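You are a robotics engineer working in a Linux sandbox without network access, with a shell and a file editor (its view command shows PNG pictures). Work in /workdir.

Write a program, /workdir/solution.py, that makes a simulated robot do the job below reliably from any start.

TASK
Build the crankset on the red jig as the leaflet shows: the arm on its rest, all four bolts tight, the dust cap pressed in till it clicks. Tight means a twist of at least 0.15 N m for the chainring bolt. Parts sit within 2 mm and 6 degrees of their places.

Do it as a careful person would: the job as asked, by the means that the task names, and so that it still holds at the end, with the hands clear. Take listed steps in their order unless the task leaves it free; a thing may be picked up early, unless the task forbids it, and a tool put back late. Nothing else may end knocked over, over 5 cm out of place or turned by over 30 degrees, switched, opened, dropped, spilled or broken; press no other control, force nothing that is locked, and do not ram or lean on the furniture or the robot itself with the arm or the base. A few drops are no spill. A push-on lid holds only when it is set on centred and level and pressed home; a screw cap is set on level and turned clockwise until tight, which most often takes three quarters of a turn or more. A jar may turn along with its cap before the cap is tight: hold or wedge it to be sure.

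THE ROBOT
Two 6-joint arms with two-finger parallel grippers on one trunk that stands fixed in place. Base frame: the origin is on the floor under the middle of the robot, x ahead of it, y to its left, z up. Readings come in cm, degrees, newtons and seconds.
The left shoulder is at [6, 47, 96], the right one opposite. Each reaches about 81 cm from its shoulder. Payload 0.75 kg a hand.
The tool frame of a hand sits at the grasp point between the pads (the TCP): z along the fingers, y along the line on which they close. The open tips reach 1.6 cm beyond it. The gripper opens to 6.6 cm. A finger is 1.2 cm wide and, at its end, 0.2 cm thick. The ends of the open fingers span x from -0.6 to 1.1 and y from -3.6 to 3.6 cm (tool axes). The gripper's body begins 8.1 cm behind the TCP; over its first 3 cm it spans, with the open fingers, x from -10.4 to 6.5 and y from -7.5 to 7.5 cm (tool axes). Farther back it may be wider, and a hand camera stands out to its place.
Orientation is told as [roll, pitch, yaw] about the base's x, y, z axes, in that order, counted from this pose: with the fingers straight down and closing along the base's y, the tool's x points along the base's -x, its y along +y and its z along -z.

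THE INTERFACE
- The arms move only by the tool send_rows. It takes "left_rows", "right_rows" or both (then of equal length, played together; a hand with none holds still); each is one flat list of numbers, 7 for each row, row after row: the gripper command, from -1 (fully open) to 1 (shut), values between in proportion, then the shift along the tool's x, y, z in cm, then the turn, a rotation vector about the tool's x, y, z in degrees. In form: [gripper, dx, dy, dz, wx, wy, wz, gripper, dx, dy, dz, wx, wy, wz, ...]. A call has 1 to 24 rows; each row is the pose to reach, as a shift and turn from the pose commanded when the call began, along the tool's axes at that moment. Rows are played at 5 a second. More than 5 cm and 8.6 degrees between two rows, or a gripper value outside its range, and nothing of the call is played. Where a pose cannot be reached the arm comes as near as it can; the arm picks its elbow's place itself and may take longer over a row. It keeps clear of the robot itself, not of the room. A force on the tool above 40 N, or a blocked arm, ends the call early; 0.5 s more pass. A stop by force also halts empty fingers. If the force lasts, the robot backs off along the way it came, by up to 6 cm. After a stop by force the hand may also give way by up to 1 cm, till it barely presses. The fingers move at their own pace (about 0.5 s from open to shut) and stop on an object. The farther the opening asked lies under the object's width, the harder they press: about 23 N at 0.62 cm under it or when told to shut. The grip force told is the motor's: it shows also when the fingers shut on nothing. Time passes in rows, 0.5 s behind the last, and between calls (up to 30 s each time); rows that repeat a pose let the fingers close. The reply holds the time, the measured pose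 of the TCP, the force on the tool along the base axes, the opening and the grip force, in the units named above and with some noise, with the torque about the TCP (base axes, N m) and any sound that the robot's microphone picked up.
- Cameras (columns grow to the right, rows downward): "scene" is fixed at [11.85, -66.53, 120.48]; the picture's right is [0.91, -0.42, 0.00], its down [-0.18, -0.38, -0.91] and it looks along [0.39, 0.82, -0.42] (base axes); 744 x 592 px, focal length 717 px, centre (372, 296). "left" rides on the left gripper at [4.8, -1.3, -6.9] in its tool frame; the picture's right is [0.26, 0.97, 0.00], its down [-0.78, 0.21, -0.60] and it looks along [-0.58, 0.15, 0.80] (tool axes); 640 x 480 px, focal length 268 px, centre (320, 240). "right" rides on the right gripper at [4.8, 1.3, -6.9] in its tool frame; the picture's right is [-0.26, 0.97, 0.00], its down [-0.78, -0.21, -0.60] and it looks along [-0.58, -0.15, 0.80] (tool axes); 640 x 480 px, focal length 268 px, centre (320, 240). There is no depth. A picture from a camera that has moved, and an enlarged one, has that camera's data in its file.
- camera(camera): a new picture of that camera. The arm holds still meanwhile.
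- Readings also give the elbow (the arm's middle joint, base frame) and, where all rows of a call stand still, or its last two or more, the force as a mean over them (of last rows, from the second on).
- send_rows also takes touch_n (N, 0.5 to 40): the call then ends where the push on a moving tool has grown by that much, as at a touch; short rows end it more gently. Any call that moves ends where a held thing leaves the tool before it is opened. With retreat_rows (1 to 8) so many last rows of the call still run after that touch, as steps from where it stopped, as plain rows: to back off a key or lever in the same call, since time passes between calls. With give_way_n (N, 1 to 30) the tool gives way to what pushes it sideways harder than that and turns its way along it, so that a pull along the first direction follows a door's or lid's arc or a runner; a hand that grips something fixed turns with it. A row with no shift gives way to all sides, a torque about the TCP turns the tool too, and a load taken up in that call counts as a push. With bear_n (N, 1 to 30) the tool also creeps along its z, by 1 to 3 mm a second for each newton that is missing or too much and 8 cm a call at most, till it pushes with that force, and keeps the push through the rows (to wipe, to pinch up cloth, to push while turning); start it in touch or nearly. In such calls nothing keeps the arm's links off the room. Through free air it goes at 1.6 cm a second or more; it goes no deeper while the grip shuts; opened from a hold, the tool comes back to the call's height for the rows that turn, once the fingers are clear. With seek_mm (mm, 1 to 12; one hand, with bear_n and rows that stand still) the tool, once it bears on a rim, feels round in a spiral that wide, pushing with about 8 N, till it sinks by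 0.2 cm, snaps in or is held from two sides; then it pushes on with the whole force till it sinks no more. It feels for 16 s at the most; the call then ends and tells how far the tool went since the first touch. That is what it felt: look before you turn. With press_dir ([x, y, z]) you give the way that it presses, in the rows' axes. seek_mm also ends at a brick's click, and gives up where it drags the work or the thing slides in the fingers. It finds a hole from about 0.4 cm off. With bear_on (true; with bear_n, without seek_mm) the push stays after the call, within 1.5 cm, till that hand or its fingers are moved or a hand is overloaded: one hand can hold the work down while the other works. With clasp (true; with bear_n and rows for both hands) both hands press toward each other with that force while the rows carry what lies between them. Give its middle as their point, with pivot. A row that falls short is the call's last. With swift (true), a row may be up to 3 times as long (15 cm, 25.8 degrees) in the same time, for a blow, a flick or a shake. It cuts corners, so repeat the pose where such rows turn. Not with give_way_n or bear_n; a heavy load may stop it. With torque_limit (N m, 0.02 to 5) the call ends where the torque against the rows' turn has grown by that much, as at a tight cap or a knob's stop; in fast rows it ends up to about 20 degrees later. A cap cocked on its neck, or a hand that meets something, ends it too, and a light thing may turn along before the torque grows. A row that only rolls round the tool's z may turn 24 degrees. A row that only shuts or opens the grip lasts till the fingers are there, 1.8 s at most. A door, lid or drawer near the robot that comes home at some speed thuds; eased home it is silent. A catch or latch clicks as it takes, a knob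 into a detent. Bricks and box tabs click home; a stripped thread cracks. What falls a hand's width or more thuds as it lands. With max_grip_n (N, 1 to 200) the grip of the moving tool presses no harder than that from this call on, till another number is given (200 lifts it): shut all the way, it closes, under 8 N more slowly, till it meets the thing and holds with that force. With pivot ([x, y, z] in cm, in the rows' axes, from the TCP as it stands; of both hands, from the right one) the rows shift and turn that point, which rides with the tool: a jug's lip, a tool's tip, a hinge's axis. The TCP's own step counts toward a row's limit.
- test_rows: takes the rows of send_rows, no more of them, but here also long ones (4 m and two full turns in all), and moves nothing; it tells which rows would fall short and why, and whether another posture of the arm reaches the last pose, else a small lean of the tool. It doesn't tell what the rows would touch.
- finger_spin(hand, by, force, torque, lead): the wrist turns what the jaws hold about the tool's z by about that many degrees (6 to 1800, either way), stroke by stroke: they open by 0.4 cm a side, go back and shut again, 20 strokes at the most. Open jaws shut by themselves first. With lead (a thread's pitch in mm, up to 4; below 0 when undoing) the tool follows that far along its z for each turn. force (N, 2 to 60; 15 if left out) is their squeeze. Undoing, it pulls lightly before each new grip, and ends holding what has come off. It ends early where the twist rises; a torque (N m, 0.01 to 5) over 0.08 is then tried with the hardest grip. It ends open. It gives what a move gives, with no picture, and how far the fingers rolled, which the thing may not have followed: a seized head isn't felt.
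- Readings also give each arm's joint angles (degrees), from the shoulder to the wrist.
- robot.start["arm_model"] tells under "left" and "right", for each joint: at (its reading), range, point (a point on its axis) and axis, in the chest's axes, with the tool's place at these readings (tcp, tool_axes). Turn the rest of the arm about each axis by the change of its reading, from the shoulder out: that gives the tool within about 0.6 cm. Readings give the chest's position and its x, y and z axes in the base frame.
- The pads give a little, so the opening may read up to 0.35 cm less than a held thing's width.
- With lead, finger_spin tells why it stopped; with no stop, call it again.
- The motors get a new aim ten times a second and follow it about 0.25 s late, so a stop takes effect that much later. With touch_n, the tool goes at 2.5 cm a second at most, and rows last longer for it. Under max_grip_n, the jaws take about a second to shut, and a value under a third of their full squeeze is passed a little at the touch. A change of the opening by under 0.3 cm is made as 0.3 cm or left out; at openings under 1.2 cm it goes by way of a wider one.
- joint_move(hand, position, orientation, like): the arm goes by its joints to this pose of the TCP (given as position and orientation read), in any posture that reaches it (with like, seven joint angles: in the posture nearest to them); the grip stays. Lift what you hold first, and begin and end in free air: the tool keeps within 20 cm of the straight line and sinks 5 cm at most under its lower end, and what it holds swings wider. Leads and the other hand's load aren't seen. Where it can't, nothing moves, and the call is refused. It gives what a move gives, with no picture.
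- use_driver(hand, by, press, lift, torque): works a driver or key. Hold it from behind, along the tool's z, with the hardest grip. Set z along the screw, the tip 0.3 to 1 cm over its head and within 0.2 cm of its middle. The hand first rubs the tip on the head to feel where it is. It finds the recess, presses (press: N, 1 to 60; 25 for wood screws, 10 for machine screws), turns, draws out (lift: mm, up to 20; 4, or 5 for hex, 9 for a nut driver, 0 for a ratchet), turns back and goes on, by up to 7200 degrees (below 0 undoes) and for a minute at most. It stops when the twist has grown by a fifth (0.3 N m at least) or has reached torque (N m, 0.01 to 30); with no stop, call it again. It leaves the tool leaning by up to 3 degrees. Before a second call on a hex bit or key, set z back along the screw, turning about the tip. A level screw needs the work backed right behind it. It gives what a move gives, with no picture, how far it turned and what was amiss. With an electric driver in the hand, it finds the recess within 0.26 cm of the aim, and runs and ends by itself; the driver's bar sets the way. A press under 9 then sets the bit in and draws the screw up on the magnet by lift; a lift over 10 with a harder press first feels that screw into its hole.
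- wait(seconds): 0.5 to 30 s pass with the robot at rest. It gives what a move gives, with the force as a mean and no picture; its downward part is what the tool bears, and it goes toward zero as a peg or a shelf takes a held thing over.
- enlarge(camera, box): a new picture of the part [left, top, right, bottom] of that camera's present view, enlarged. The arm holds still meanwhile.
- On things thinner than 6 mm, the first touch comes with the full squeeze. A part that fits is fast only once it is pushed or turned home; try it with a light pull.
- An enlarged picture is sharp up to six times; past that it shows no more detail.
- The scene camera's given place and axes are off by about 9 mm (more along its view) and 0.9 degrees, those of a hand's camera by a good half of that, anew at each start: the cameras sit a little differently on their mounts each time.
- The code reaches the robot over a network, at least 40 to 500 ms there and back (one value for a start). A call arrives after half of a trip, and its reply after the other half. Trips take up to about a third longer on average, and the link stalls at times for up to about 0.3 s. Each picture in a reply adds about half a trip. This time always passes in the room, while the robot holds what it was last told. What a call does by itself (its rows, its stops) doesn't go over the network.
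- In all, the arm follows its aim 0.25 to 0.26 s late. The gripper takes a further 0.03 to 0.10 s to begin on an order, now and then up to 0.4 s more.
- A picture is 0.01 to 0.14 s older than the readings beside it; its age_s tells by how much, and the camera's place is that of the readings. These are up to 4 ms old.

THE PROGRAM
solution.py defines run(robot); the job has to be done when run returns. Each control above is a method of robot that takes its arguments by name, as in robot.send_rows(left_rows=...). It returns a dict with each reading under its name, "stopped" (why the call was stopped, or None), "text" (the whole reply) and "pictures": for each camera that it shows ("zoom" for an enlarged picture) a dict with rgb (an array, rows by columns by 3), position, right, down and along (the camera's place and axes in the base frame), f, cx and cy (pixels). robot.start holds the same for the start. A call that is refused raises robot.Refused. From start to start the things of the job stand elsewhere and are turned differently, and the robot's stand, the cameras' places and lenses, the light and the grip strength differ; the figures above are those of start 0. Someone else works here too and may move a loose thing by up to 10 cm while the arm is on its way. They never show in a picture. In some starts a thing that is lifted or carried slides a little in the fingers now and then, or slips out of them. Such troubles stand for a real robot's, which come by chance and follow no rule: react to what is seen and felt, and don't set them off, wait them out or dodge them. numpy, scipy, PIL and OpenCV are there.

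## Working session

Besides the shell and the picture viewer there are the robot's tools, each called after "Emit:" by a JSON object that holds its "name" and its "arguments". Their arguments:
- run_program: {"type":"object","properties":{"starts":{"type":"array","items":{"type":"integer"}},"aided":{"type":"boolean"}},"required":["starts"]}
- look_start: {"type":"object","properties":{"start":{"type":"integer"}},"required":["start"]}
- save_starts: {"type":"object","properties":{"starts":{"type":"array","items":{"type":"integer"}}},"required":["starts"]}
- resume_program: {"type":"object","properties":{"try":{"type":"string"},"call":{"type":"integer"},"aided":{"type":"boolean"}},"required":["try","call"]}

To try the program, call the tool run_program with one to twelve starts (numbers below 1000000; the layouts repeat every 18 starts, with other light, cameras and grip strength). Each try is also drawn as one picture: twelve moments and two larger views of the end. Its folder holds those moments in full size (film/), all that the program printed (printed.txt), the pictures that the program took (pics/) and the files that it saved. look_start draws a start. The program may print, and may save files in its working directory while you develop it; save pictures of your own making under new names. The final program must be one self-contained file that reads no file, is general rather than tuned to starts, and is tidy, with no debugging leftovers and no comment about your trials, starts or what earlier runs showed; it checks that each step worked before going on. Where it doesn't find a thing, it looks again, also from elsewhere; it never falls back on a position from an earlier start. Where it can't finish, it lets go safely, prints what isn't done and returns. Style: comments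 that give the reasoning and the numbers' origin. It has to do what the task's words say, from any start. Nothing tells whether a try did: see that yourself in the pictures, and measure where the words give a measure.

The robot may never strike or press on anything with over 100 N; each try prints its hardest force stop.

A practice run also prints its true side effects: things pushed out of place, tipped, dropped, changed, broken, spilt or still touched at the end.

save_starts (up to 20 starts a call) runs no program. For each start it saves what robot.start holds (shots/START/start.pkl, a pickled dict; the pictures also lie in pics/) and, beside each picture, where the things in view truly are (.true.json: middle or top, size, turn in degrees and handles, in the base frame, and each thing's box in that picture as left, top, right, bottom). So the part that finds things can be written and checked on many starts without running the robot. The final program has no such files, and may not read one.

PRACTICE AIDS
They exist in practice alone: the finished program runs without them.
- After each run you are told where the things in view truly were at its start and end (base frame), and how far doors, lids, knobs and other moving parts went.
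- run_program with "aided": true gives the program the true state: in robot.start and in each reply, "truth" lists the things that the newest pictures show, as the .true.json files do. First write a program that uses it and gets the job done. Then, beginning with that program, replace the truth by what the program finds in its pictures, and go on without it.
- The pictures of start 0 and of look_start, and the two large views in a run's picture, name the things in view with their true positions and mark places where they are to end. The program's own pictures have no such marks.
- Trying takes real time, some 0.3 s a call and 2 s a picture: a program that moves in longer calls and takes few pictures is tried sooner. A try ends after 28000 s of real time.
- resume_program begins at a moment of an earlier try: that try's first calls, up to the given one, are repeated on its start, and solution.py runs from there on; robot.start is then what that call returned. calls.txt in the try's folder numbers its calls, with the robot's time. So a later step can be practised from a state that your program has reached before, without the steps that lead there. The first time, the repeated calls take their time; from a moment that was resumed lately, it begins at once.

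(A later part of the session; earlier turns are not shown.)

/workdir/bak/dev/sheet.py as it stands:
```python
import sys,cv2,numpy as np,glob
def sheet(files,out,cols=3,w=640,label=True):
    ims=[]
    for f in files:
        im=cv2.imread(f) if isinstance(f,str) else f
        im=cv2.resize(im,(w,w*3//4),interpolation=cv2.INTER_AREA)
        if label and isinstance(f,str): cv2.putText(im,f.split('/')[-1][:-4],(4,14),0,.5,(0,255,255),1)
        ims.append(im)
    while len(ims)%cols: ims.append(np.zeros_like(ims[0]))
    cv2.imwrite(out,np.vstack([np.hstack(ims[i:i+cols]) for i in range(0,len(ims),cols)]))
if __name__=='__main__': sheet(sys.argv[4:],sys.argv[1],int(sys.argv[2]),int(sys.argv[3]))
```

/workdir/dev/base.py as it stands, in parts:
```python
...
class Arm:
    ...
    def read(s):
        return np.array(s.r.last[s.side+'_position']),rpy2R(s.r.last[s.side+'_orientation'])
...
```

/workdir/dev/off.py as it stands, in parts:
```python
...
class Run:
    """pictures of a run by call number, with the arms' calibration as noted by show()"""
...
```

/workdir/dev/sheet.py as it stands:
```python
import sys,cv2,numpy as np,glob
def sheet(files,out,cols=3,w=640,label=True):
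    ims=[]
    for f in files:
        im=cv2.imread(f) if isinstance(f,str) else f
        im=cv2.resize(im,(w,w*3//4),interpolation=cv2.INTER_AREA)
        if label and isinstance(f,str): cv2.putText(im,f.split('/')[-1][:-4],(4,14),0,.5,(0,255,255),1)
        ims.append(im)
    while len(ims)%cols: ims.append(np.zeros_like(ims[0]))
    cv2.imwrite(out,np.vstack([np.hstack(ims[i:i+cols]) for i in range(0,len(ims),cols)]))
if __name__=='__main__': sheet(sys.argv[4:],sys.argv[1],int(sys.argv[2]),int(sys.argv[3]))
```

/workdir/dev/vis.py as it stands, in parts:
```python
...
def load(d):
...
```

```bash
cd /workdir; cat src/d_shapes.py
```

```text
# ---------------------------------------------------------------------------------------------
# The things of the job, with their measured sizes.  A shape gives the edges seen from `eye`.
# ---------------------------------------------------------------------------------------------

TABLE = 74.0
HOLE_ANGLES = (45.0, 135.0, 225.0, 315.0)
HOLES = polar(5.2, np.array(HOLE_ANGLES))  # a 104 mm bolt circle

# Jig: origin on the table amid the four posts, x toward the rest.
PLATE = np.array([(-6.18, -6.18), (18.98, -6.18), (18.98, 6.18), (-6.18, 6.18)])
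PLATE_TOP, POST_TOP, POST_RADIUS = 1.16, 4.2, 1.205
POCKET_FLATS = 1.44
REST_X, REST_TOP = 14.5, 6.3
JIG_DRUMS = ([(x, y, POST_RADIUS, PLATE_TOP, POST_TOP) for x, y, _ in HOLES]
             + [(REST_X, 0, POST_RADIUS, PLATE_TOP, REST_TOP)])

# Crank board: origin on the table under its middle, x along the crank's arm, y away from us.
BOARD = np.array([(-16.0, -10.0), (16.0, -10.0), (16.0, 10.0), (-16.0, 10.0)])
BOARD_TOP = 1.7


def hexagon(flats, first_corner=0.0):
    return polar(flats / np.sqrt(3), first_corner + 60 * np.arange(6))


def finger_edges(width):
    """The three sharp outlines of each finger: its end, its back and its outer front."""
    edges = []
    for s in (1, -1):
        def point(x, out, z):
            return x, s * (width / 2 + out), z
        for a, b, count in ((point(0.78, 0, 1.6), point(-0.15, 0, 1.6), 8),
                            (point(-0.15, 0, 1.6), point(-2.3, 0.594, -4.5), 20),
                            (point(1.68, 1.97, -2.5), point(0.816, 0.244, 1.6), 20)):
            edges.append(segment(*((b, a) if s > 0 else (a, b)), count, 0.8 / count))
    return np.vstack(edges)


def jig_shape(eye):
    edges = [prism(PLATE, 0.2, PLATE_TOP, eye, 22, 0.04), arc((REST_X, 0, REST_TOP), POST_RADIUS, 20)]
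    for hole in HOLES:
        edges.append(arc(hole + POST_TOP * UP, POST_RADIUS, 30))
    return unhidden(np.vstack(edges), eye, JIG_DRUMS)


def board_shape(eye):
    return prism(BOARD, 0.25, BOARD_TOP, eye, 36, 0.03)


def about(shape, m):
    """The same shape, told in a frame that lies at m in its own."""
    return lambda eye: moved(inv(m), shape(apply(m, eye)))


NUT_FLATS, FLANGE, NUT_HEIGHT, BARREL = 1.4, 0.3, 1.68, 0.492
SPACER_RADIUS, SPACER_HEIGHT = 0.79, 0.355
BOLT_LENGTH, SHANK_LENGTH, HEAD_RADIUS, SHANK_RADIUS = 1.9, 1.1, 0.65, 0.39
CAP_RADIUS, CAP_HEIGHT, PLUG_LENGTH = 1.4, 1.3, 0.6
KEY_FLATS, HANDLE_HEIGHT = 0.6, 10.9
HANDLE_BODY = (np.vstack([np.eye(3), -np.eye(3)]), ball(HANDLE_HEIGHT * UP, np.array([4, 0.9, 0.9])))
RING_THICKNESS, SPIDER_THICKNESS, HUB_TOP = 0.3, 0.5, 2.7

# Heights over the table at which the parts sit on the jig.
NUT_SEAT = POST_TOP - FLANGE
NUT_TOP = NUT_SEAT + NUT_HEIGHT
SPACER_SEAT = POST_TOP + RING_THICKNESS
LARGE_RING_SEAT = SPACER_SEAT + 0.4
CRANK_SEAT = LARGE_RING_SEAT + RING_THICKNESS
SPIDER_TOP = CRANK_SEAT + SPIDER_THICKNESS
BOLT_SEAT = SPIDER_TOP - SHANK_LENGTH


def post_shape(eye):
    return np.vstack([arc((0, 0, 0), POST_RADIUS, 48),
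                      prism(hexagon(POCKET_FLATS, 30), 0, 0, np.zeros(3), 6, 0.15)])


def barrel_shape(eye, bottom=FLANGE, foot=10):
    """What shows of a sleeve nut above the level `bottom`."""
    return np.vstack([wall(eye, BARREL, bottom, NUT_HEIGHT - 0.15, 7, foot),
                      arc((0, 0, NUT_HEIGHT), 0.437, 28), arc((0, 0, NUT_HEIGHT), 0.372, 24)])


def nut_shape(eye):
    return unhidden(np.vstack([prism(hexagon(NUT_FLATS), 0, FLANGE, eye, 6, 0.15), barrel_shape(eye)]),
                    eye, [(0, 0, BARREL - 0.01, FLANGE, NUT_HEIGHT - 0.12)])


def sheen(eye, radius, bottom, top, count):
    """A lying cylinder mirrors the table at its sides, which hides them, and the room on top."""
    toward = np.degrees(np.arctan2(eye[1], eye[0]))
    return shading([segment(polar(radius, toward + a, bottom), polar(radius, toward + a, top), count)
                    for a in (-40, -20, 0, 20, 40)])


def nut_side_shape(eye):
    far, near = (0, FLANGE) if eye[2] > 0 else (FLANGE, 0)
    corners = hexagon(NUT_FLATS)
    edges = [prism(corners, far, near, eye, 6, 0.15), arc((0, 0, 0), 0.372, 12),
             sheen(eye, BARREL, FLANGE, NUT_HEIGHT, 9), arc((0, 0, NUT_HEIGHT - 0.06), 0.485, 24)]
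    edges += [segment(c, c + FLANGE * UP, 4, 0.2) for c in corners]
    return unhidden(np.vstack(edges), eye, [(0, 0, BARREL - 0.01, FLANGE, NUT_HEIGHT - 0.06),
                                            (0, 0, NUT_FLATS / 2, 0, FLANGE)])


def spacer_shape(eye):
    return np.vstack([arc((0, 0, SPACER_HEIGHT), SPACER_RADIUS, 48),
                      wall(eye, SPACER_RADIUS, 0, SPACER_HEIGHT, 0, 18),
                      arc((0, 0, SPACER_HEIGHT), 0.565, 30)])


def head_shape(eye):
    """A bolt's head: its rounded rim shows as the flat's edge in front, as an outline behind."""
    return np.vstack([facing(-eye, 0.639, 1.86, 24, 85), facing(eye, 0.591, BOLT_LENGTH, 20, 80),
                      wall(eye, HEAD_RADIUS, SHANK_LENGTH, 1.8, 6, 18),
                      arc((0, 0, BOLT_LENGTH), 0.373, 24)])


def recess_shape(eye):
    """The hexagonal recess in a bolt's head, a corner toward x."""
    corners, mouth, floor = hexagon(KEY_FLATS), BOLT_LENGTH - 0.065, BOLT_LENGTH - 0.42
    deep = np.vstack([prism(corners, floor, floor, np.zeros(3), 6, 0.15)]
                     + [segment(c + floor * UP, c + mouth * UP, 6, 0.15) for c in corners])
    through = deep[:, :3] + (eye - deep[:, :3]) * (mouth - deep[:, 2:3]) / (eye[2] - deep[:, 2:3])
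    shows = (through @ polar(1, np.arange(30, 360, 60)).T).max(1) < KEY_FLATS / 2 - 0.01
    return np.vstack([prism(corners, mouth, mouth, np.zeros(3), 6, 0.15), deep[shows]])


def bolt_shape(eye):
    shank = wall(eye, SHANK_RADIUS, 0.13, SHANK_LENGTH, 6, 10)
    return np.vstack([head_shape(eye), unhidden(shank, eye, [(0, 0, HEAD_RADIUS, SHANK_LENGTH, 1.8)])])


def bolt_side_shape(eye):
    threads = shading([facing(eye, SHANK_RADIUS, z, 5, 45) for z in np.linspace(0.3, 1.0, 7)])
    edges = [threads, sheen(eye, HEAD_RADIUS, SHANK_LENGTH, BOLT_LENGTH - 0.1, 6),
             arc((0, 0, 0), 0.24, 12), arc((0, 0, SHANK_LENGTH), HEAD_RADIUS, 30),
             arc((0, 0, BOLT_LENGTH), 0.6, 30)]
    return unhidden(np.vstack(edges), eye, [(0, 0, SHANK_RADIUS - 0.01, 0, SHANK_LENGTH),
                                            (0, 0, HEAD_RADIUS - 0.01, SHANK_LENGTH, BOLT_LENGTH)])


def cap_shape(eye):
    return np.vstack([arc((0, 0, CAP_HEIGHT - 0.15), CAP_RADIUS, 48),
                      wall(eye, CAP_RADIUS, PLUG_LENGTH, CAP_HEIGHT - 0.15, 0, 18),
                      arc((0, 0, CAP_HEIGHT), CAP_RADIUS - 0.15, 40)])


def key_shape(eye):
    """The hex key: origin at its tip, x along the handle and toward a corner of the shaft."""
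    corners = hexagon(KEY_FLATS)
    shows = polar(1, np.arange(30, 360, 60)) @ eye > KEY_FLATS / 2
    shaft = [segment(corners[i], corners[(i + 1) % 6], 5, 0.2) for i in np.flatnonzero(shows)]
    for corner in corners[shows != np.roll(shows, 1)]:
        shaft += [segment(corner, corner + 2 * UP, 14), segment(corner + 2 * UP, corner + 8.6 * UP, 14)]
    shaft = np.vstack(shaft + [wall(eye, 0.68, 8.7, 10, 4, 0)])
    bar = shift(z=HANDLE_HEIGHT) @ turn(1, 90)
    edges = [shaft[~behind(shaft[:, :3], eye, HANDLE_BODY)],
             moved(bar, wall(apply(inv(bar), eye), 0.93, -4.3, 4.3, 14, 0))]
    for end in (-1, 1):  # the outline of a box's end whose edges are rounded by 0.65
        ray = np.array([3.35 * end, 0, HANDLE_HEIGHT]) - eye
        across = np.cross(ray, (end, 0, 0))
        axes = np.array([v / norm(v) for v in (np.cross(across, ray), across)])
        normals = polar(1, np.linspace(-55, 55, 9))[:, :2] @ axes
        points = eye + ray + 0.65 * normals + np.clip(3 * normals, -1, 1) * (0, 0.25, 0.25)
        edges.append(np.c_[points, np.cross(normals, ray / norm(ray))])
    return np.vstack(edges)


def lobe_shape(eye):
    """The end of one of the spider's arms, in a sleeve nut's frame with x outward."""
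    lobe = moved(shift(-5.2, 0, SPIDER_TOP - NUT_SEAT), LOBE_OUTLINE)
    return np.vstack([plate(lobe, lobe[0, 2] - SPIDER_THICKNESS, lobe[0, 2], eye),
                      arc((0, 0, lobe[0, 2]), 0.53, 24), arc((0, 0, NUT_HEIGHT), 0.372, 24)])


def hub_shape(eye):
    """What a cap held over the hub leaves to be seen."""
    return np.vstack([facing(eye, 1.87, HUB_TOP, 40, 100), facing(eye, 1.145, HUB_TOP, 30, 60)])


def stack_shape(level):
    """The jig with its four nuts, of which all above `level` shows."""
    def shape(eye):
        nuts = [moved(shift(*seat), barrel_shape(eye - seat, level - NUT_SEAT, 0))
                for seat in HOLES + NUT_SEAT * UP]
        return np.vstack(nuts + [jig_shape(eye)[::2]] * (level == POST_TOP))
    return shape


def ring_shape(teeth, inner, pitch, tip):
    """A chainring: origin in the middle of its underside, holes at 45 degrees to the axes."""
    outline = []
    for hole, a in zip(HOLES, HOLE_ANGLES):
        outline += [arc(hole, 0.545, 14, 360, 0), arc(hole, 0.93, 10, a + 105, a + 255),
                    arc((0, 0, 0), inner, 14, a + 76, a + 14)]
    for a in np.arange(teeth) * 360 / teeth:
        outline += [arc(polar(pitch, a), 0.408, 3, a + 255, a + 105),
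                    arc((0, 0, 0), tip, 1, a, a + 360 / teeth)]
    outline = np.vstack(outline)
    return lambda eye: plate(outline, 0, RING_THICKNESS, eye)


LOBE_OUTLINE = np.vstack([segment((2.75, -1.34, 0), (5.33, -1.01, 0), 8),
                          arc((5.2, 0, 0), 1.016, 12, -80, 80),
                          segment((5.33, 1.01, 0), (2.75, 1.34, 0), 8)])
SPIDER_OUTLINE = np.vstack([moved(turn(2, a), LOBE_OUTLINE) for a in HOLE_ANGLES])
SPIDER_HOLES = np.vstack([arc(hole + SPIDER_THICKNESS * UP, 0.53, 16) for hole in HOLES])
ARM_OUTLINE = np.vstack([segment((2, -1.79, 0), (17, -1.14, 0), 26, 0.02),
                         arc((17, 0, 0), 1.14, 10, -85, 85),
                         segment((17, 1.14, 0), (2, 1.79, 0), 26, 0.02)])
ARM_BODY = ([(0, 0, 1), (0, 0, -1), (-1, 0, 0), (1, 0, 0), (0.04, 1, 0), (0.04, -1, 0)],
            [(0, 0, 2.6), (0, 0, 1.1), (0, 0, 0), (18, 0, 0), (0, 1.9, 0), (0, -1.9, 0)])


def crank_shape(eye):
    """The crank: origin amid the spider's underside, x along the arm."""
    spider = np.vstack([plate(SPIDER_OUTLINE, 0.02, SPIDER_THICKNESS, eye), SPIDER_HOLES])
    spider = unhidden(spider[~behind(spider[:, :3], eye, ARM_BODY, 0.1)], eye,
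                      [(0, 0, 2.0, 0.6, HUB_TOP)])
    return np.vstack([spider, plate(ARM_OUTLINE, 1.23, 2.57, eye), arc((17, 0, 2.57), 0.77, 12),
                      arc((0, 0, HUB_TOP), 1.87, 24), arc((0, 0, HUB_TOP), 1.145, 24)])


# ---------------------------------------------------------------------------------------------
# How each kind of part is taken.  Grasps are tabled by heading (in the part's frame) and lean.
# ---------------------------------------------------------------------------------------------

HEADING_STEP = 10
HEADINGS = np.arange(0, 360, HEADING_STEP)
LEANS = np.arange(0, 56, 5)


def grasp_at(point, heading, lean):
    """The fingers astride `point`, their lowest corners level with it.

    A finger's end runs from x = -0.15 to 0.8.  Leaning, the part goes toward the lower corner.
    """
    sine = np.sin(np.radians(lean))
    drop = (0.475 - 0.4 * abs(sine)) * abs(sine)
    return shift(*(point + drop * UP)) @ tool_axes(heading, lean) @ shift(-0.32 - 0.4 * sine, 0, -1.6)


class Kind:
    """width: between the pads.  period: the turn that leaves it the same.  blocks: its bulk.
    grip(heading): where the fingers' ends go and which way the hand leans (1 or -1), or None."""

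    def __init__(self, name, shape, width, period, blocks, grip):
        self.name, self.shape, self.width, self.period = name, shape, width, period
        self.blocks = np.array(blocks, float)
        self.round = period == HEADING_STEP
        x, _, _, half, _, radius, _, top = self.blocks[0]
        self.middle, self.size = np.array([x, 0, top / 2]), np.hypot(half + radius, top / 2)
        self.small = self.size < 3
        self.depth_tolerance = 0.07 if top < 1 else 0.14
        self.upright, self.forms = self, [self]
        self.grasps = np.tile(np.eye(4), (len(HEADINGS), len(LEANS), 1, 1))
        self.taken = np.array([grip(heading) is not None for heading in HEADINGS])
        for i in np.flatnonzero(self.taken):
            point, way = grip(HEADINGS[i])
            self.grip_x = point[0]
            self.grasps[i] = [grasp_at(np.array(point), HEADINGS[i], way * lean) for lean in LEANS]

    def may_lie(self, shape, tilt, height, grip, slant):
        """Add the form in which it lies on its side, its foot toward x and `height` up.

        The hand comes from the top end's side, `grip` from the foot, camera down or camera up.
        Let go with less than `slant`, the part rocks onto its foot.
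        """
        lie = shift(self.middle[2], 0, height) @ turn(1, -tilt) @ turn(2, 30)
        point = (self.middle[2] - grip, 0, 0.12)
        form = Kind(self.name, about(shape, inv(lie)), self.width, 360,
                    [(0, 0, 0, 0.25, 0, 0.75, 0, 1.4)], {0: (point, 1), 180: (point, -1)}.get)
        form.upright, form.slants = self, np.linspace(0, slant, 4)
        form.stood = np.array([shift(z=0.012 * s) @ turn(1, -s) @ turn(2, 30) @ inv(lie)
                               for s in form.slants])
        self.forms.append(form)


def pillar(x, y, radius, bottom, top):
    """A block is (x, y, yaw, half length, half width, corner radius, bottom, top)."""
    return x, y, 0, 0, 0, radius, bottom, top


def rim_grip(radius):
    """A ring is pinched across its rim, midway between two lobes."""
    return lambda h: (polar(radius, h + 90, -0.15), 1) if h % 90 == 0 else None


NUT = Kind("sleeve nut", nut_shape, 2 * BARREL, 60, [pillar(0, 0, 0.8, 0, NUT_HEIGHT)],
           lambda h: ((0, 0, 0.55), 1))
SPACER = Kind("spacer", spacer_shape, 2 * SPACER_RADIUS, HEADING_STEP,
              [pillar(0, 0, SPACER_RADIUS, 0, SPACER_HEIGHT + 0.2)], lambda h: ((0, 0, 0.0), 1))
BOLT = Kind("bolt", bolt_shape, 2 * HEAD_RADIUS, HEADING_STEP,
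            [pillar(0, 0, HEAD_RADIUS, 0, BOLT_LENGTH)], lambda h: ((0, 0, 1.3), 1))
CAP = Kind("dust cap", cap_shape, 2 * CAP_RADIUS, HEADING_STEP,
           [pillar(0, 0, CAP_RADIUS, 0, CAP_HEIGHT)], lambda h: ((0, 0, 0.68), 1))
SMALL_RING = Kind("small chainring", ring_shape(32, 5.5, 6.45, 6.74), 0.95, 90,
                  [pillar(0, 0, 6.74, 0, RING_THICKNESS)], rim_grip(6.05))
LARGE_RING = Kind("large chainring", ring_shape(40, 6.8, 8.06, 8.35), 1.26, 90,
                  [pillar(0, 0, 8.35, 0, RING_THICKNESS)], rim_grip(7.5))
CRANK = Kind("crank", crank_shape, 3.4, 360,
             [(8.5, 0, 0, 8.5, 0, 1.7, 1.2, HUB_TOP), (0, 0, 45, 5.2, 0, 1.1, 0, SPIDER_THICKNESS),
              (0, 0, 135, 5.2, 0, 1.1, 0, SPIDER_THICKNESS)],
             lambda h: ((4.5, 0, 1.15), 1) if h % 180 == 0 else None)
CRANK_FEET = np.array([(3.0, -2.2), (3.0, 2.2), (17.0, 0.0)])  # it tips onto its arm's end
KEY = Kind("hex key", key_shape, 1.8, 180,
           [(0, 0, 0, 3.1, 0, 0.9, 10, 11.8), pillar(0, 0, 0.35, 0, 10)], lambda h: None)
NUT.may_lie(nut_side_shape, 99, 0.74, 1.1, 24)
BOLT.may_lie(bolt_side_shape, 73, 0.3, 1.45, 6)
```

```bash
cd /workdir; ls runs/028_start6 | tr '\n' ' '; echo; tail -75 runs/028_start7/dbg.txt | cut -c1-170
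```

```text
calls.txt ck00_0.pkl ck01_21.pkl ck02_36.pkl ck03_41.pkl ck04_61.pkl ck05_75.pkl ck06_105.pkl dbg.txt film film.png log.pk notes.pkl pics printed.txt solution.py v0021_cross.jpg v0023_over.jpg v0024_speck.jpg v0025_speck.jpg v0026_speck.jpg v0027_speck.jpg v0028_speck.jpg v0029_speck.jpg v0030_speck.jpg v0032_over.jpg v0033_speck.jpg v0034_speck.jpg v0036_over.jpg v0039_large.jpg v0041_large.jpg v0061_jig.jpg v0063_sight.jpg v0070_load.jpg v0070_mark.jpg v0075_sight.jpg v0078_sight.jpg v0085_load.jpg v0091_sight.jpg v0100_load.jpg v0100_mark.jpg v0105_sight.jpg v0108_sight.jpg v0113_load.jpg v0119_sight.jpg v0134_sight.jpg v0147_sight.jpg v0160_sight.jpg v0173_sight.jpg 
[172 268 8m] == 10 again
[172 268 8m]   way 0.233 left False
[173 272 8m]   plan left 0.233 lean 10
[175 276 8m]   sight bolt 0.302 [-0.25 -1.35 -0.08  0.07 -0.03  0.  ]
[175 276 8m] MISHAP the bolt is not where it was
[184 289 9m]   speck bolt False 0.568 47 [33.45 -1.94 73.98]
[184 289 9m]   stand up [np.float64(10.2), np.float64(8.8), np.float64(8.4), np.float64(5.6)] [ 48.52 -56.87  74.  ]
[184 289 9m]   plan right 0.225 lean 0
[186 300 9m]   sight bolt 0.554 [ 0.03 -0.33  0.08 -0.    0.01  4.98]
[186 300 9m]   plan right 0.301 lean 0
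[188 304 9m]      tap [ 1.34 -1.09  1.15] -0.338
[189 304 9m]   gripped [ 0.16  0.05  0.12 -0.34] width 1.19 30.9
[193 314 9m]   load 0.222 [-0.06 -0.04 -0.08  0.07 -0.05 -0.53]
[193 314 9m]   load 0.259 [-0.1   0.01  0.15  0.57  9.   -0.24]
[194 316 9m]   down 0.116 0.236 [-1.1, 0.1, -3.1]
[196 318 10m]   stand up [np.float64(inf), np.float64(inf), np.float64(2.8), np.float64(5.3)] [ 48.97 -57.06  74.82]
[196 318 10m]   plan right 2.841 lean 20
[198 326 10m]   sight bolt 0.494 [ -0.7    0.06   0.     0.01  -0.   178.1 ]
[198 326 10m] MISHAP the bolt is not where it was
[206 334 10m]   speck bolt False 0.575 47 [ 48.81 -56.71  74.  ]
[206 334 10m]   stand up [np.float64(inf), np.float64(inf), np.float64(3.4), np.float64(6.1)] [ 48.97 -57.06  74.82]
[206 334 10m]   plan right 3.369 lean 20
[208 345 10m]   sight bolt 0.552 [ -0.33  -0.19   0.05   0.02   0.02 -90.64]
[208 345 10m]   plan right 5.982 lean 20
[212 360 11m]      tap [-0.47  0.59 -0.44] 0.152
[213 361 11m]   gripped [-0.04  0.07 -0.04  0.15] width 1.19 31.5
[217 371 11m]   load 0.694 [ 0.21  0.02  0.04 -0.45  3.51  0.75]
[218 373 11m]   down 0.155 0.236 [-0.4, -0.2, -3.3]
[220 375 11m]   way 2.819 right (array([35.,  1., 74.]), np.float64(0.0))
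[220 375 11m]   plan right 0.247 lean 10
[222 381 11m]   sight bolt 0.264 [-0.36  1.12 -0.04  0.01 -0.01 -0.  ]
[222 381 11m] MISHAP the bolt is not where it was
[230 387 12m]   speck bolt False 0.39 47 [ 49.   -56.16  73.99]
[231 387 12m]   speck bolt False 0.314 44 [ 59.99 -65.21  73.97]
[232 387 12m]   speck bolt False 0.303 47 [ 54.09 -54.95  74.03]
[233 387 12m]   speck bolt False 0.458 44 [ 56.45 -65.54  74.  ]
[234 387 12m]   speck bolt False 0.372 47 [ 54.69 -49.48  74.  ]
[235 387 12m]   speck bolt False 0.342 41 [ 57.05 -60.07  74.  ]
[236 387 12m]   speck bolt False 0.177 47 [ 57.37 -61.52  73.99]
[239 394 12m]   speck bolt False 0.149 47 [ 56.86 -64.64  74.  ]
[240 394 12m]   speck bolt False 0.395 47 [ 54.63 -55.22  73.98]
[241 394 12m]   speck bolt False 0.451 47 [ 55.5  -65.4   73.99]
[242 394 12m]   speck bolt False 0.328 47 [ 54.77 -49.36  74.03]
[243 394 12m]   speck bolt False 0.318 47 [ 58.57 -49.34  74.01]
[244 394 12m]   speck bolt False 0.514 28 [ 48.82 -56.61  73.99]
[245 394 12m]   speck bolt True 0.183 104 [ 55.49 -60.78  73.94]
[248 402 12m]   speck bolt False 0.701 47 [ 47.99 -56.91  73.99]
[248 402 12m]   stand up [np.float64(inf), np.float64(inf), np.float64(3.3), np.float64(6.0)] [ 48.97 -57.06  74.82]
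[248 402 12m]   plan right 3.328 lean 20
[250 413 13m]   sight bolt 0.474 [ -0.38   0.78   0.     0.    -0.   158.58]
[250 413 13m] MISHAP the bolt is not where it was
[258 423 13m]   speck bolt False 0.394 47 [ 48.29 -57.01  74.  ]
[259 423 13m]   speck bolt False 0.282 42 [ 56.68 -65.9   74.01]
[260 423 13m]   speck bolt False 0.346 45 [ 54.07 -55.22  74.01]
[261 423 13m]   speck bolt False 0.345 47 [ 54.69 -49.44  74.03]
[262 423 13m]   speck bolt False 0.297 40 [ 56.87 -60.01  73.98]
[263 423 13m]   speck bolt False 0.336 39 [ 56.84 -60.02  73.99]
[264 423 13m]   speck bolt False 0.151 48 [ 57.73 -61.05  74.04]
[267 430 13m]   speck bolt False 0.247 50 [ 59.06 -64.49  73.98]
[268 430 13m]   speck bolt False 0.519 47 [ 48.49 -57.16  74.03]
[268 430 13m]   stand up [np.float64(inf), np.float64(inf), np.float64(3.2), np.float64(5.8)] [ 48.97 -57.06  74.82]
[268 430 13m]   plan right 3.179 lean 20
[270 442 14m]   sight bolt 0.515 [ 0.11 -0.01  0.02  0.    0.03 -6.83]
[270 442 14m]   plan right 3.125 lean 20
[272 446 14m]   gripped [-0.06  0.04  0.01  0.32] width 1.19 31.1
[276 454 14m]   load 0.545 [-0.08  0.07  0.09  0.3   3.24 -0.42]
[276 454 14m]   load 0.727 [-0.15  0.15  0.19 -2.14  2.68  0.35]
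[277 456 14m]   down 0.423 0.236 [9.0, 0.6, -5.0]
[278 458 14m]   down 0.544 0.236 [5.4, -0.2, -6.0]
[279 460 14m]   down 0.027 0.236 [-2.7, -0.3, 1.5]
[281 463 14m]   way 2.819 right (array([35.,  1., 74.]), np.float64(0.0))
[281 463 14m]   plan right 0.247 lean 10
[283 469 14m]   sight bolt 0.358 [ 0.15  1.09 -0.17  0.01 -0.04 -0.  ]
[283 469 14m] SKIP the bolt is not where it was
[289 477 15m] END
```

```bash
cd /workdir; rm -f /tmp/a.png; python3 dev/sheet.py /tmp/a.png 3 480 runs/028_start6/v0108_sight.jpg runs/028_start6/v0113_load.jpg runs/028_start6/v0119_sight.jpg; sed -n 112,128p runs/028_start6/calls.txt | cut -c1-200; cat dev/off.py | head -60
```

```text
112 192.8 s send_rows
113 193.1 s enlarge
114 195.5 s send_rows
115 196.7 s send_rows
116 198.4 s send_rows
117 205.9 s send_rows
118 206.9 s send_rows
119 207.1 s enlarge
120 213.8 s send_rows
121 219.4 s send_rows
122 222.0 s send_rows
123 222.9 s send_rows
124 226.5 s send_rows
125 228.2 s send_rows
126 230.0 s send_rows
127 231.2 s send_rows
128 232.3 s send_rows
"""offline harness: loads the modules of src/ and logged pictures"""
import pickle,glob,sys,time,os
for _f in sorted(glob.glob('/workdir/src/[a-y]_*.py')): exec(compile(open(_f).read(),_f,'exec'))
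np.set_printoptions(precision=2,suppress=True,linewidth=170)
sys.path.insert(0,'/workdir/dev')
from sheet import sheet
OArm=Model
def loadrun(d):
    arms={s:OArm(s) for s in('left','right')}; V=[]
    for i,(n,k,r) in enumerate(pickle.load(open(d+'/log.pkl','rb'))):
        if 'left_position' in r:
            for s in arms: arms[s].width=r[s+'_width']
        for c,p in r['pictures'].items():
            c2=k.get('camera',c)
            if c2=='scene': continue
            v=View(arms[c2],p); v.zoom=c=='zoom'; v.truth=r.get('truth'); v.call=i; V.append(v)
    return arms,V
def canvas(v,k=1,gamma=1.):
    im=np.ascontiguousarray(v.rgb[...,::-1])
    if gamma!=1: im=(255*(im/255.)**gamma).astype('u1')
    return cv2.resize(im,None,fx=k,fy=k,interpolation=cv2.INTER_CUBIC) if k!=1 else im.copy()
def dots(im,u,k=1,col=(0,255,255),r=12):
    for a in u:
        if np.abs(a).max()<3000: cv2.circle(im,(int(((a[0]+.5)*k-.5)*16),int(((a[1]+.5)*k-.5)*16)),r,col,-1,cv2.LINE_AA,4)
    return im
def draw(v,shape,pose,k=1,im=None,col=(0,255,255),gamma=1.,txt=None):
    if im is None: im=canvas(v,k,gamma)
    e=v.edges_of(shape,pose); dots(im,v.pixels(apply(pose,e[:,:3])),k,col,16)
    if txt: cv2.putText(im,txt,(5,25),0,.8,(255,255,0),2)
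    return im
def top(v,pose,x0,x1,y0,y1,z,s,grid=1):
    X,Y=np.meshgrid(np.arange(x0,x1,1/s),np.arange(y1,y0,-1/s))
    im=sample(canvas(v,1,.7),v.pixels(apply(pose,np.stack([X,Y,0*X+z],-1))),cv2.BORDER_CONSTANT)
    if grid:
        for x in np.arange(np.ceil(x0),x1,grid):
            for y in np.arange(np.ceil(y0),y1,grid): cv2.circle(im,(int(round((x-x0)*s)),int(round((y1-y)*s))),2 if x==0 or y==0 else 1,(255,255,0),-1)
    return im
def fitdims(items,make,dims,keys,rounds=(5,4,3,2,2,2,2),verbose=True):
    """items: [views, pose, spread]; joint GN over poses and dims (make(dims)->shape with fixed point count apart from hiding)"""
    for reach in rounds:
        H=np.eye(len(keys))/.3**2; G=np.zeros(len(keys)); K=[]
        for it in items:
            views,pose,spread=it[:3]
            if len(it)<4: it.append(pose)
            rows=[]
            for v in views:
                eye=apply(inv(pose),v.camera[:3,3]); E=make(dims,eye,False); vis=make(dims,eye,True)
                ok=np.isin(E.view([('',float)]*6)[:,0],vis.view([('',float)]*6)[:,0])&v.shows(apply(pose,E[:,:3]))
                m=inv(v.camera)@pose; u,n=v.trace(m,E); q,o=v.nearest_edges(u,n,reach); ok&=o
                f=lambda m,E:((v.project(apply(m,E[ok,:3]))-q[ok])*n[ok]).sum(1)
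                r=f(m,E); w=1/np.sqrt(max(.5,reach/4)**2+r**2)*min(1,(60/max(1,len(r)))**.5)
                Jp=[(f(m@from_steps(np.eye(6)[i]*1e-3),E)-r)/1e-3 for i in range(6)]; Js=[]
                for k in keys:
                    E2=make({**dims,k:dims[k]+1e-4},eye,False); Js.append((f(m,E2)-r)/1e-4 if len(E2)==len(E) else 0*r)
                rows.append(np.c_[np.array(Jp).T,np.array(Js).T,r]*w[:,None])
            rows.append(np.c_[np.diag(1/np.array(spread)),np.zeros((6,len(keys))),to_steps(inv(it[3])@pose)/spread])
            B=np.vstack(rows); k=np.linalg.lstsq(B[:,:6],B[:,6:],rcond=None)[0]; Z=B[:,6:]-B[:,:6]@k
            H+=Z[:,:-1].T@Z[:,:-1]; G+=Z[:,:-1].T@Z[:,-1]; K.append(k)
        d=-np.linalg.solve(H,G)
        for k,x in zip(keys,d): dims[k]+=x
```

View /tmp/a.png

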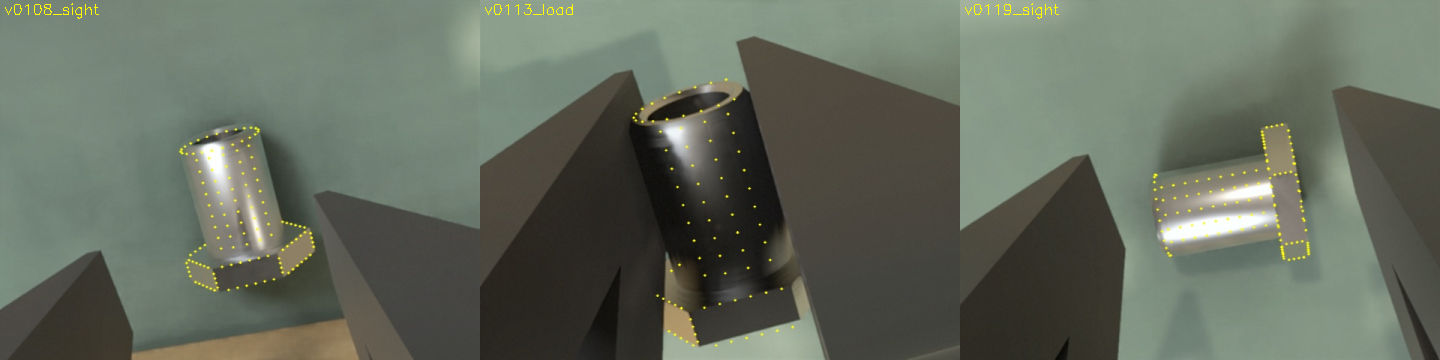

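```bash
cd /workdir; sed -n 60,140p dev/off.py | cut -c1-200; python3 - <<'E'
exec(open('dev/off.py').read())
R=Run('028_start6')
print([a for a in dir(R) if not a.startswith('__')])
E
```

```text
        for k,x in zip(keys,d): dims[k]+=x
        for it,k in zip(items,K): it[1]=it[1]@from_steps(-k@np.r_[d,1])
    if verbose: print({k:'%.3f(%.3f)'%(dims[k],s) for k,s in zip(keys,np.sqrt(np.diag(inv(H))))})
    return dims
def survey(k):
    arms,V=loadrun(f'/workdir/runs/004_start{k}'); C=pickle.load(open('/workdir/dev/cal4.pkl','rb')); P={}
    for s,a in arms.items(): o,a.mount,a.gains,P[s]=C[k,s]; a.set_offsets(o)
    return arms,V,P['left'],P['right']
def truth(v,name): return [t for t in v.truth if t['name']==name]
COL=dict(k=(0,0,0),r=(0,0,255),g=(0,160,0),b=(255,0,0),m=(255,0,255),c=(200,200,0),y=(0,180,220))
def plot(series,xl,yl,w=260,h=240,step=None,title='',line=False):
    im=np.full((h,w,3),255,'u1'); f=lambda x,y:(int((x-xl[0])/(xl[1]-xl[0])*w),int((yl[1]-y)/(yl[1]-yl[0])*h))
    step=step or (yl[1]-yl[0])/8
    for y in np.arange(np.ceil(yl[0]/step)*step,yl[1],step):
        cv2.line(im,f(xl[0],y),f(xl[1],y),(120,)*3 if abs(y)<1e-9 else (220,)*3); cv2.putText(im,'%g'%round(y,3),f(xl[0],y),0,.33,(0,0,0))
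    cv2.line(im,f(0,yl[0]),f(0,yl[1]),(120,)*3); cv2.rectangle(im,(0,0),(w-1,h-1),(0,0,0)); cv2.putText(im,title,(40,12),0,.4,(0,0,0))
    for X,Y,c in series:
        P=[f(x,np.clip(y,*yl)) for x,y in zip(X,Y)]
        for p in P: cv2.circle(im,p,2,COL[c],-1)
        if line: cv2.polylines(im,[np.array(P)],False,COL[c])
    return im
def loadlog(d):
    f=open(d+'/log.pk','rb'); out=[]
    while True:
        try: out.append(pickle.load(f))
        except Exception: return out
class Run:
    """pictures of a run by call number, with the arms' calibration as noted by show()"""
    def __init__(s,d):
        d=d if d.startswith('/') else '/workdir/runs/'+d
        s.log=loadlog(d); s.notes=pickle.load(open(d+'/notes.pkl','rb')); s.shows=[n for n in s.notes if n[0]=='show']; s.arms={k:Model(k) for k in('left','right')}
        for n in s.shows: a=s.arms[n[3]]; a.set_offsets(n[4]); a.mount,a.gains=n[5],n[6]; a.base=n[8] if len(n)>8 else a.base
        s.pics=[i for i,(n,k,r) in enumerate(s.log) if r['pictures']]
    def view(s,i,side=None):
        n,k,r=s.log[i]; side=side or k['camera']; p=dict(r['pictures'].get(side) or r['pictures']['zoom']); p['rgb']=cv2.imdecode(p['rgb'],1)
        a=s.arms[side]; a.width=next(x[2][side+'_width'] for x in s.log[i::-1] if side+'_width' in x[2])
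        v=View(a,p); v.truth=r.get('truth'); v.call=i; return v
def dbg(*a): pass
def show(*a): pass
import json
def layout(k):
    T=json.load(open(f'/workdir/shots/{k}/pics/000_scene.true.json'))['things']
    b=np.array([t['centre'] for t in T if t['name']=='chainring bolt']); s=np.array([t['centre'] for t in T if t['name']=='chainring spacer']); c=[t for t in T if t['name']=='crank'][0]
    d=s[np.argmin(s[:,1])]-s[np.argmax(s[:,1])]; yaw=np.degrees(np.arctan2(d[1],d[0]))
    B=flat(*b.mean(0)[:2],74,yaw)@shift(12.1,5.7); return T,B
JIGS={0:(58.2,27),1:(52.8,21.5),2:(57.7,27.8),3:(53.6,22.5),4:(53,12),5:(47.1,27.6),6:(49.6,6),7:(47.3,15.5),8:(63,11.4),9:(49.6,11.7),10:(53.3,6.5),11:(48.6,16.8),12:(48.2,5),13:(49.4,17.2),14:(58.8,
def overview(k):
    R=Run(f'020_start{k}'); T,_=layout(k); O=[n for n in R.shows if n[1]=='over']
    return R,T,O[0][7][0],O[-1][7][0]
S20=(20,21,22,24,26,27,28,29,30,33,34,35)
['arms', 'log', 'notes', 'pics', 'shows', 'view']
```

```bash
cd /workdir; python3 - <<'E'
exec(open('dev/off.py').read())
R=Run('028_start6')
for i in range(115,128):
    n,k,r=R.log[i]
    print(i,n,r.get('time'),r.get('right_joint angles'),r.get('right_position'),r.get('right_orientation'),r.get('stopped'), len(k.get('right_rows',[]))//7)
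print(R.log[118][2]['text'][-500:] if 'text' in R.log[118][2] else R.log[118][2].keys())
for n in R.notes:
    if n[0]=='go' and 198<n[7]<224: print(n[7],n[2],n[3],n[4])
E
python3 - <<'E'
import pickle
s=pickle.load(open('/workdir/shots/6/start.pkl','rb'))
for side in ('left','right'):
    m=s['arm_model'][side]
    print(side, m if not isinstance(m,dict) else [(k,[ (j['range']) for j in v] if isinstance(v,list) and isinstance(v[0],dict) else '') for k,v in m.items()])
E
```

```text
115 send_rows 196.7 [55.1, 39.2, 0.0, 92.1, -0.1, 48.1, 73.4] [32.51, -9.03, 75.67] [0.5, -0.2, -18.3] None 1
116 send_rows 198.4 [55.2, 35.3, 0.0, 91.6, 0.0, 51.8, 73.5] [32.66, -8.7, 79.06] [1.2, -0.4, -18.4] None 5
117 send_rows 205.9 [59.0, 27.5, 0.0, 108.9, -17.5, 25.0, 174.9] [32.11, -8.45, 79.45] [13.9, 15.7, -99.4] None 24
118 send_rows 206.9 [59.0, 27.4, 0.0, 108.9, -16.9, 25.1, 175.6] [32.03, -8.48, 79.48] [13.4, 15.9, -100.6] None 1
119 enlarge None None None None None 0
120 send_rows 213.8 [58.9, 35.0, 0.0, 91.6, -7.7, 51.4, -1.6] [32.08, -7.84, 79.43] [-6.2, -1.7, 65.2] None 24
121 send_rows 219.4 [60.7, 29.7, 0.0, 105.0, -21.9, 32.1, -126.2] [32.18, -8.38, 79.12] [0.4, 18.9, -155.7] None 24
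122 send_rows 222.0 [59.7, 26.7, 0.0, 108.9, -19.1, 25.8, -174.0] [31.9, -8.29, 80.07] [12.0, 17.8, -108.5] None 11
123 send_rows 222.9 [60.0, 26.7, 0.0, 108.9, -18.8, 26.9, -174.1] [31.59, -8.52, 79.97] [11.9, 16.7, -108.7] None 6
124 send_rows 226.5 [58.6, 29.6, 0.0, 107.8, -25.0, 24.4, -90.2] [33.52, -8.6, 78.59] [-15.4, 16.6, 167.8] None 14
125 send_rows 228.2 [57.2, 31.6, 0.0, 107.3, -28.9, 25.2, -81.1] [34.75, -9.93, 77.27] [-14.9, 16.4, 160.7] None 5
126 send_rows 230.0 [57.2, 32.3, 0.0, 107.3, -28.6, 27.6, -78.6] [34.53, -10.92, 76.56] [-12.6, 15.9, 158.0] None 5
127 send_rows 231.2 [57.2, 32.3, 0.0, 107.3, -28.6, 27.5, -78.6] [34.57, -10.89, 76.57] [-12.7, 15.8, 158.0] None 1
, 5.2, -6.4]
right_ft_torque: [0.22, -0.13, 0.09]
right_width: 2.16
right_grip_force: 0.2
right_joint angles: [59.0, 27.4, 0.0, 108.9, -16.9, 25.1, 175.6]
right_elbow: [15.79, -30.61, 119.9]
right hand out of reach, approached as far as the arm can: row 1 (row 1: joint 6 at its end (1 is at the shoulder); short by 0.2 cm and 6.0 degrees)
right joints allow a turn about the tool's z of: [0.0, -350.0]
chest position: [-0.0, 0.0, 96.0]
chest axes: [[1.0, 0.0, 0.0], [0.0, 1.0, 0.0], [0.0, 0.0, 1.0]]
206.9 [55.13 35.19 91.56 -0.06 51.98 73.56] [ 69.1   34.51  99.85 -40.36  48.23 -65.78] [ 58.96  27.27 108.98 -16.91  25.25 175.59]
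222.0 [ 58.96  27.23 109.   -16.74  25.28 175.56] [ 68.8   39.34  98.91 -42.09  46.12 -61.13] [  59.67   26.54  108.97  -18.98   25.92 -174.19]
left [('at', ''), ('range', ''), ('point', ''), ('axis', ''), ('slides', ''), ('tcp', ''), ('tool_axes', '')]
right [('at', ''), ('range', ''), ('point', ''), ('axis', ''), ('slides', ''), ('tcp', ''), ('tool_axes', '')]
```

```bash
cd /workdir; rm -f /tmp/a.png; d=runs/028_start7; python3 dev/sheet.py /tmp/a.png 4 400 $d/v0186_sight.jpg $d/v0193_load.jpg $d/v0198_sight.jpg $d/v0208_sight.jpg $d/v0217_load.jpg $d/v0222_sight.jpg $d/v0250_sight.jpg $d/v0270_sight.jpg $d/v0276_load.jpg $d/v0283_sight.jpg $d/v0230_speck.jpg $d/v0231_speck.jpg; python3 - <<'E'
exec(open('dev/off.py').read())
R=Run('028_start7')
for i in (186,193,198,208,217,222,250,270,276,283):
    t=[x for x in R.log[i][2].get('truth',[]) if x['name']=='chainring bolt']
    print(i,[(x['centre'],x.get('size'),x.get('turn')) for x in t if x['centre'][2]<76.4][:2])
E
```

```text
186 [([35.4, -1.3, 74.6], [1.3, 1.3, 1.9], None)]
193 [([50.0, -57.2, 76.1], [1.3, 1.3, 1.9], None)]
198 [([49.9, -56.9, 74.6], [1.3, 1.3, 1.9], None)]
208 [([49.9, -56.9, 74.6], [1.3, 1.3, 1.9], None)]
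217 []
222 [([49.6, -56.3, 74.6], [1.3, 1.3, 1.9], None)]
250 [([49.6, -56.3, 74.6], [1.3, 1.3, 1.9], None)]
270 [([49.6, -56.3, 74.6], [1.3, 1.3, 1.9], None)]
276 []
283 [([49.7, -56.0, 74.9], [1.3, 1.3, 1.9], None)]
```

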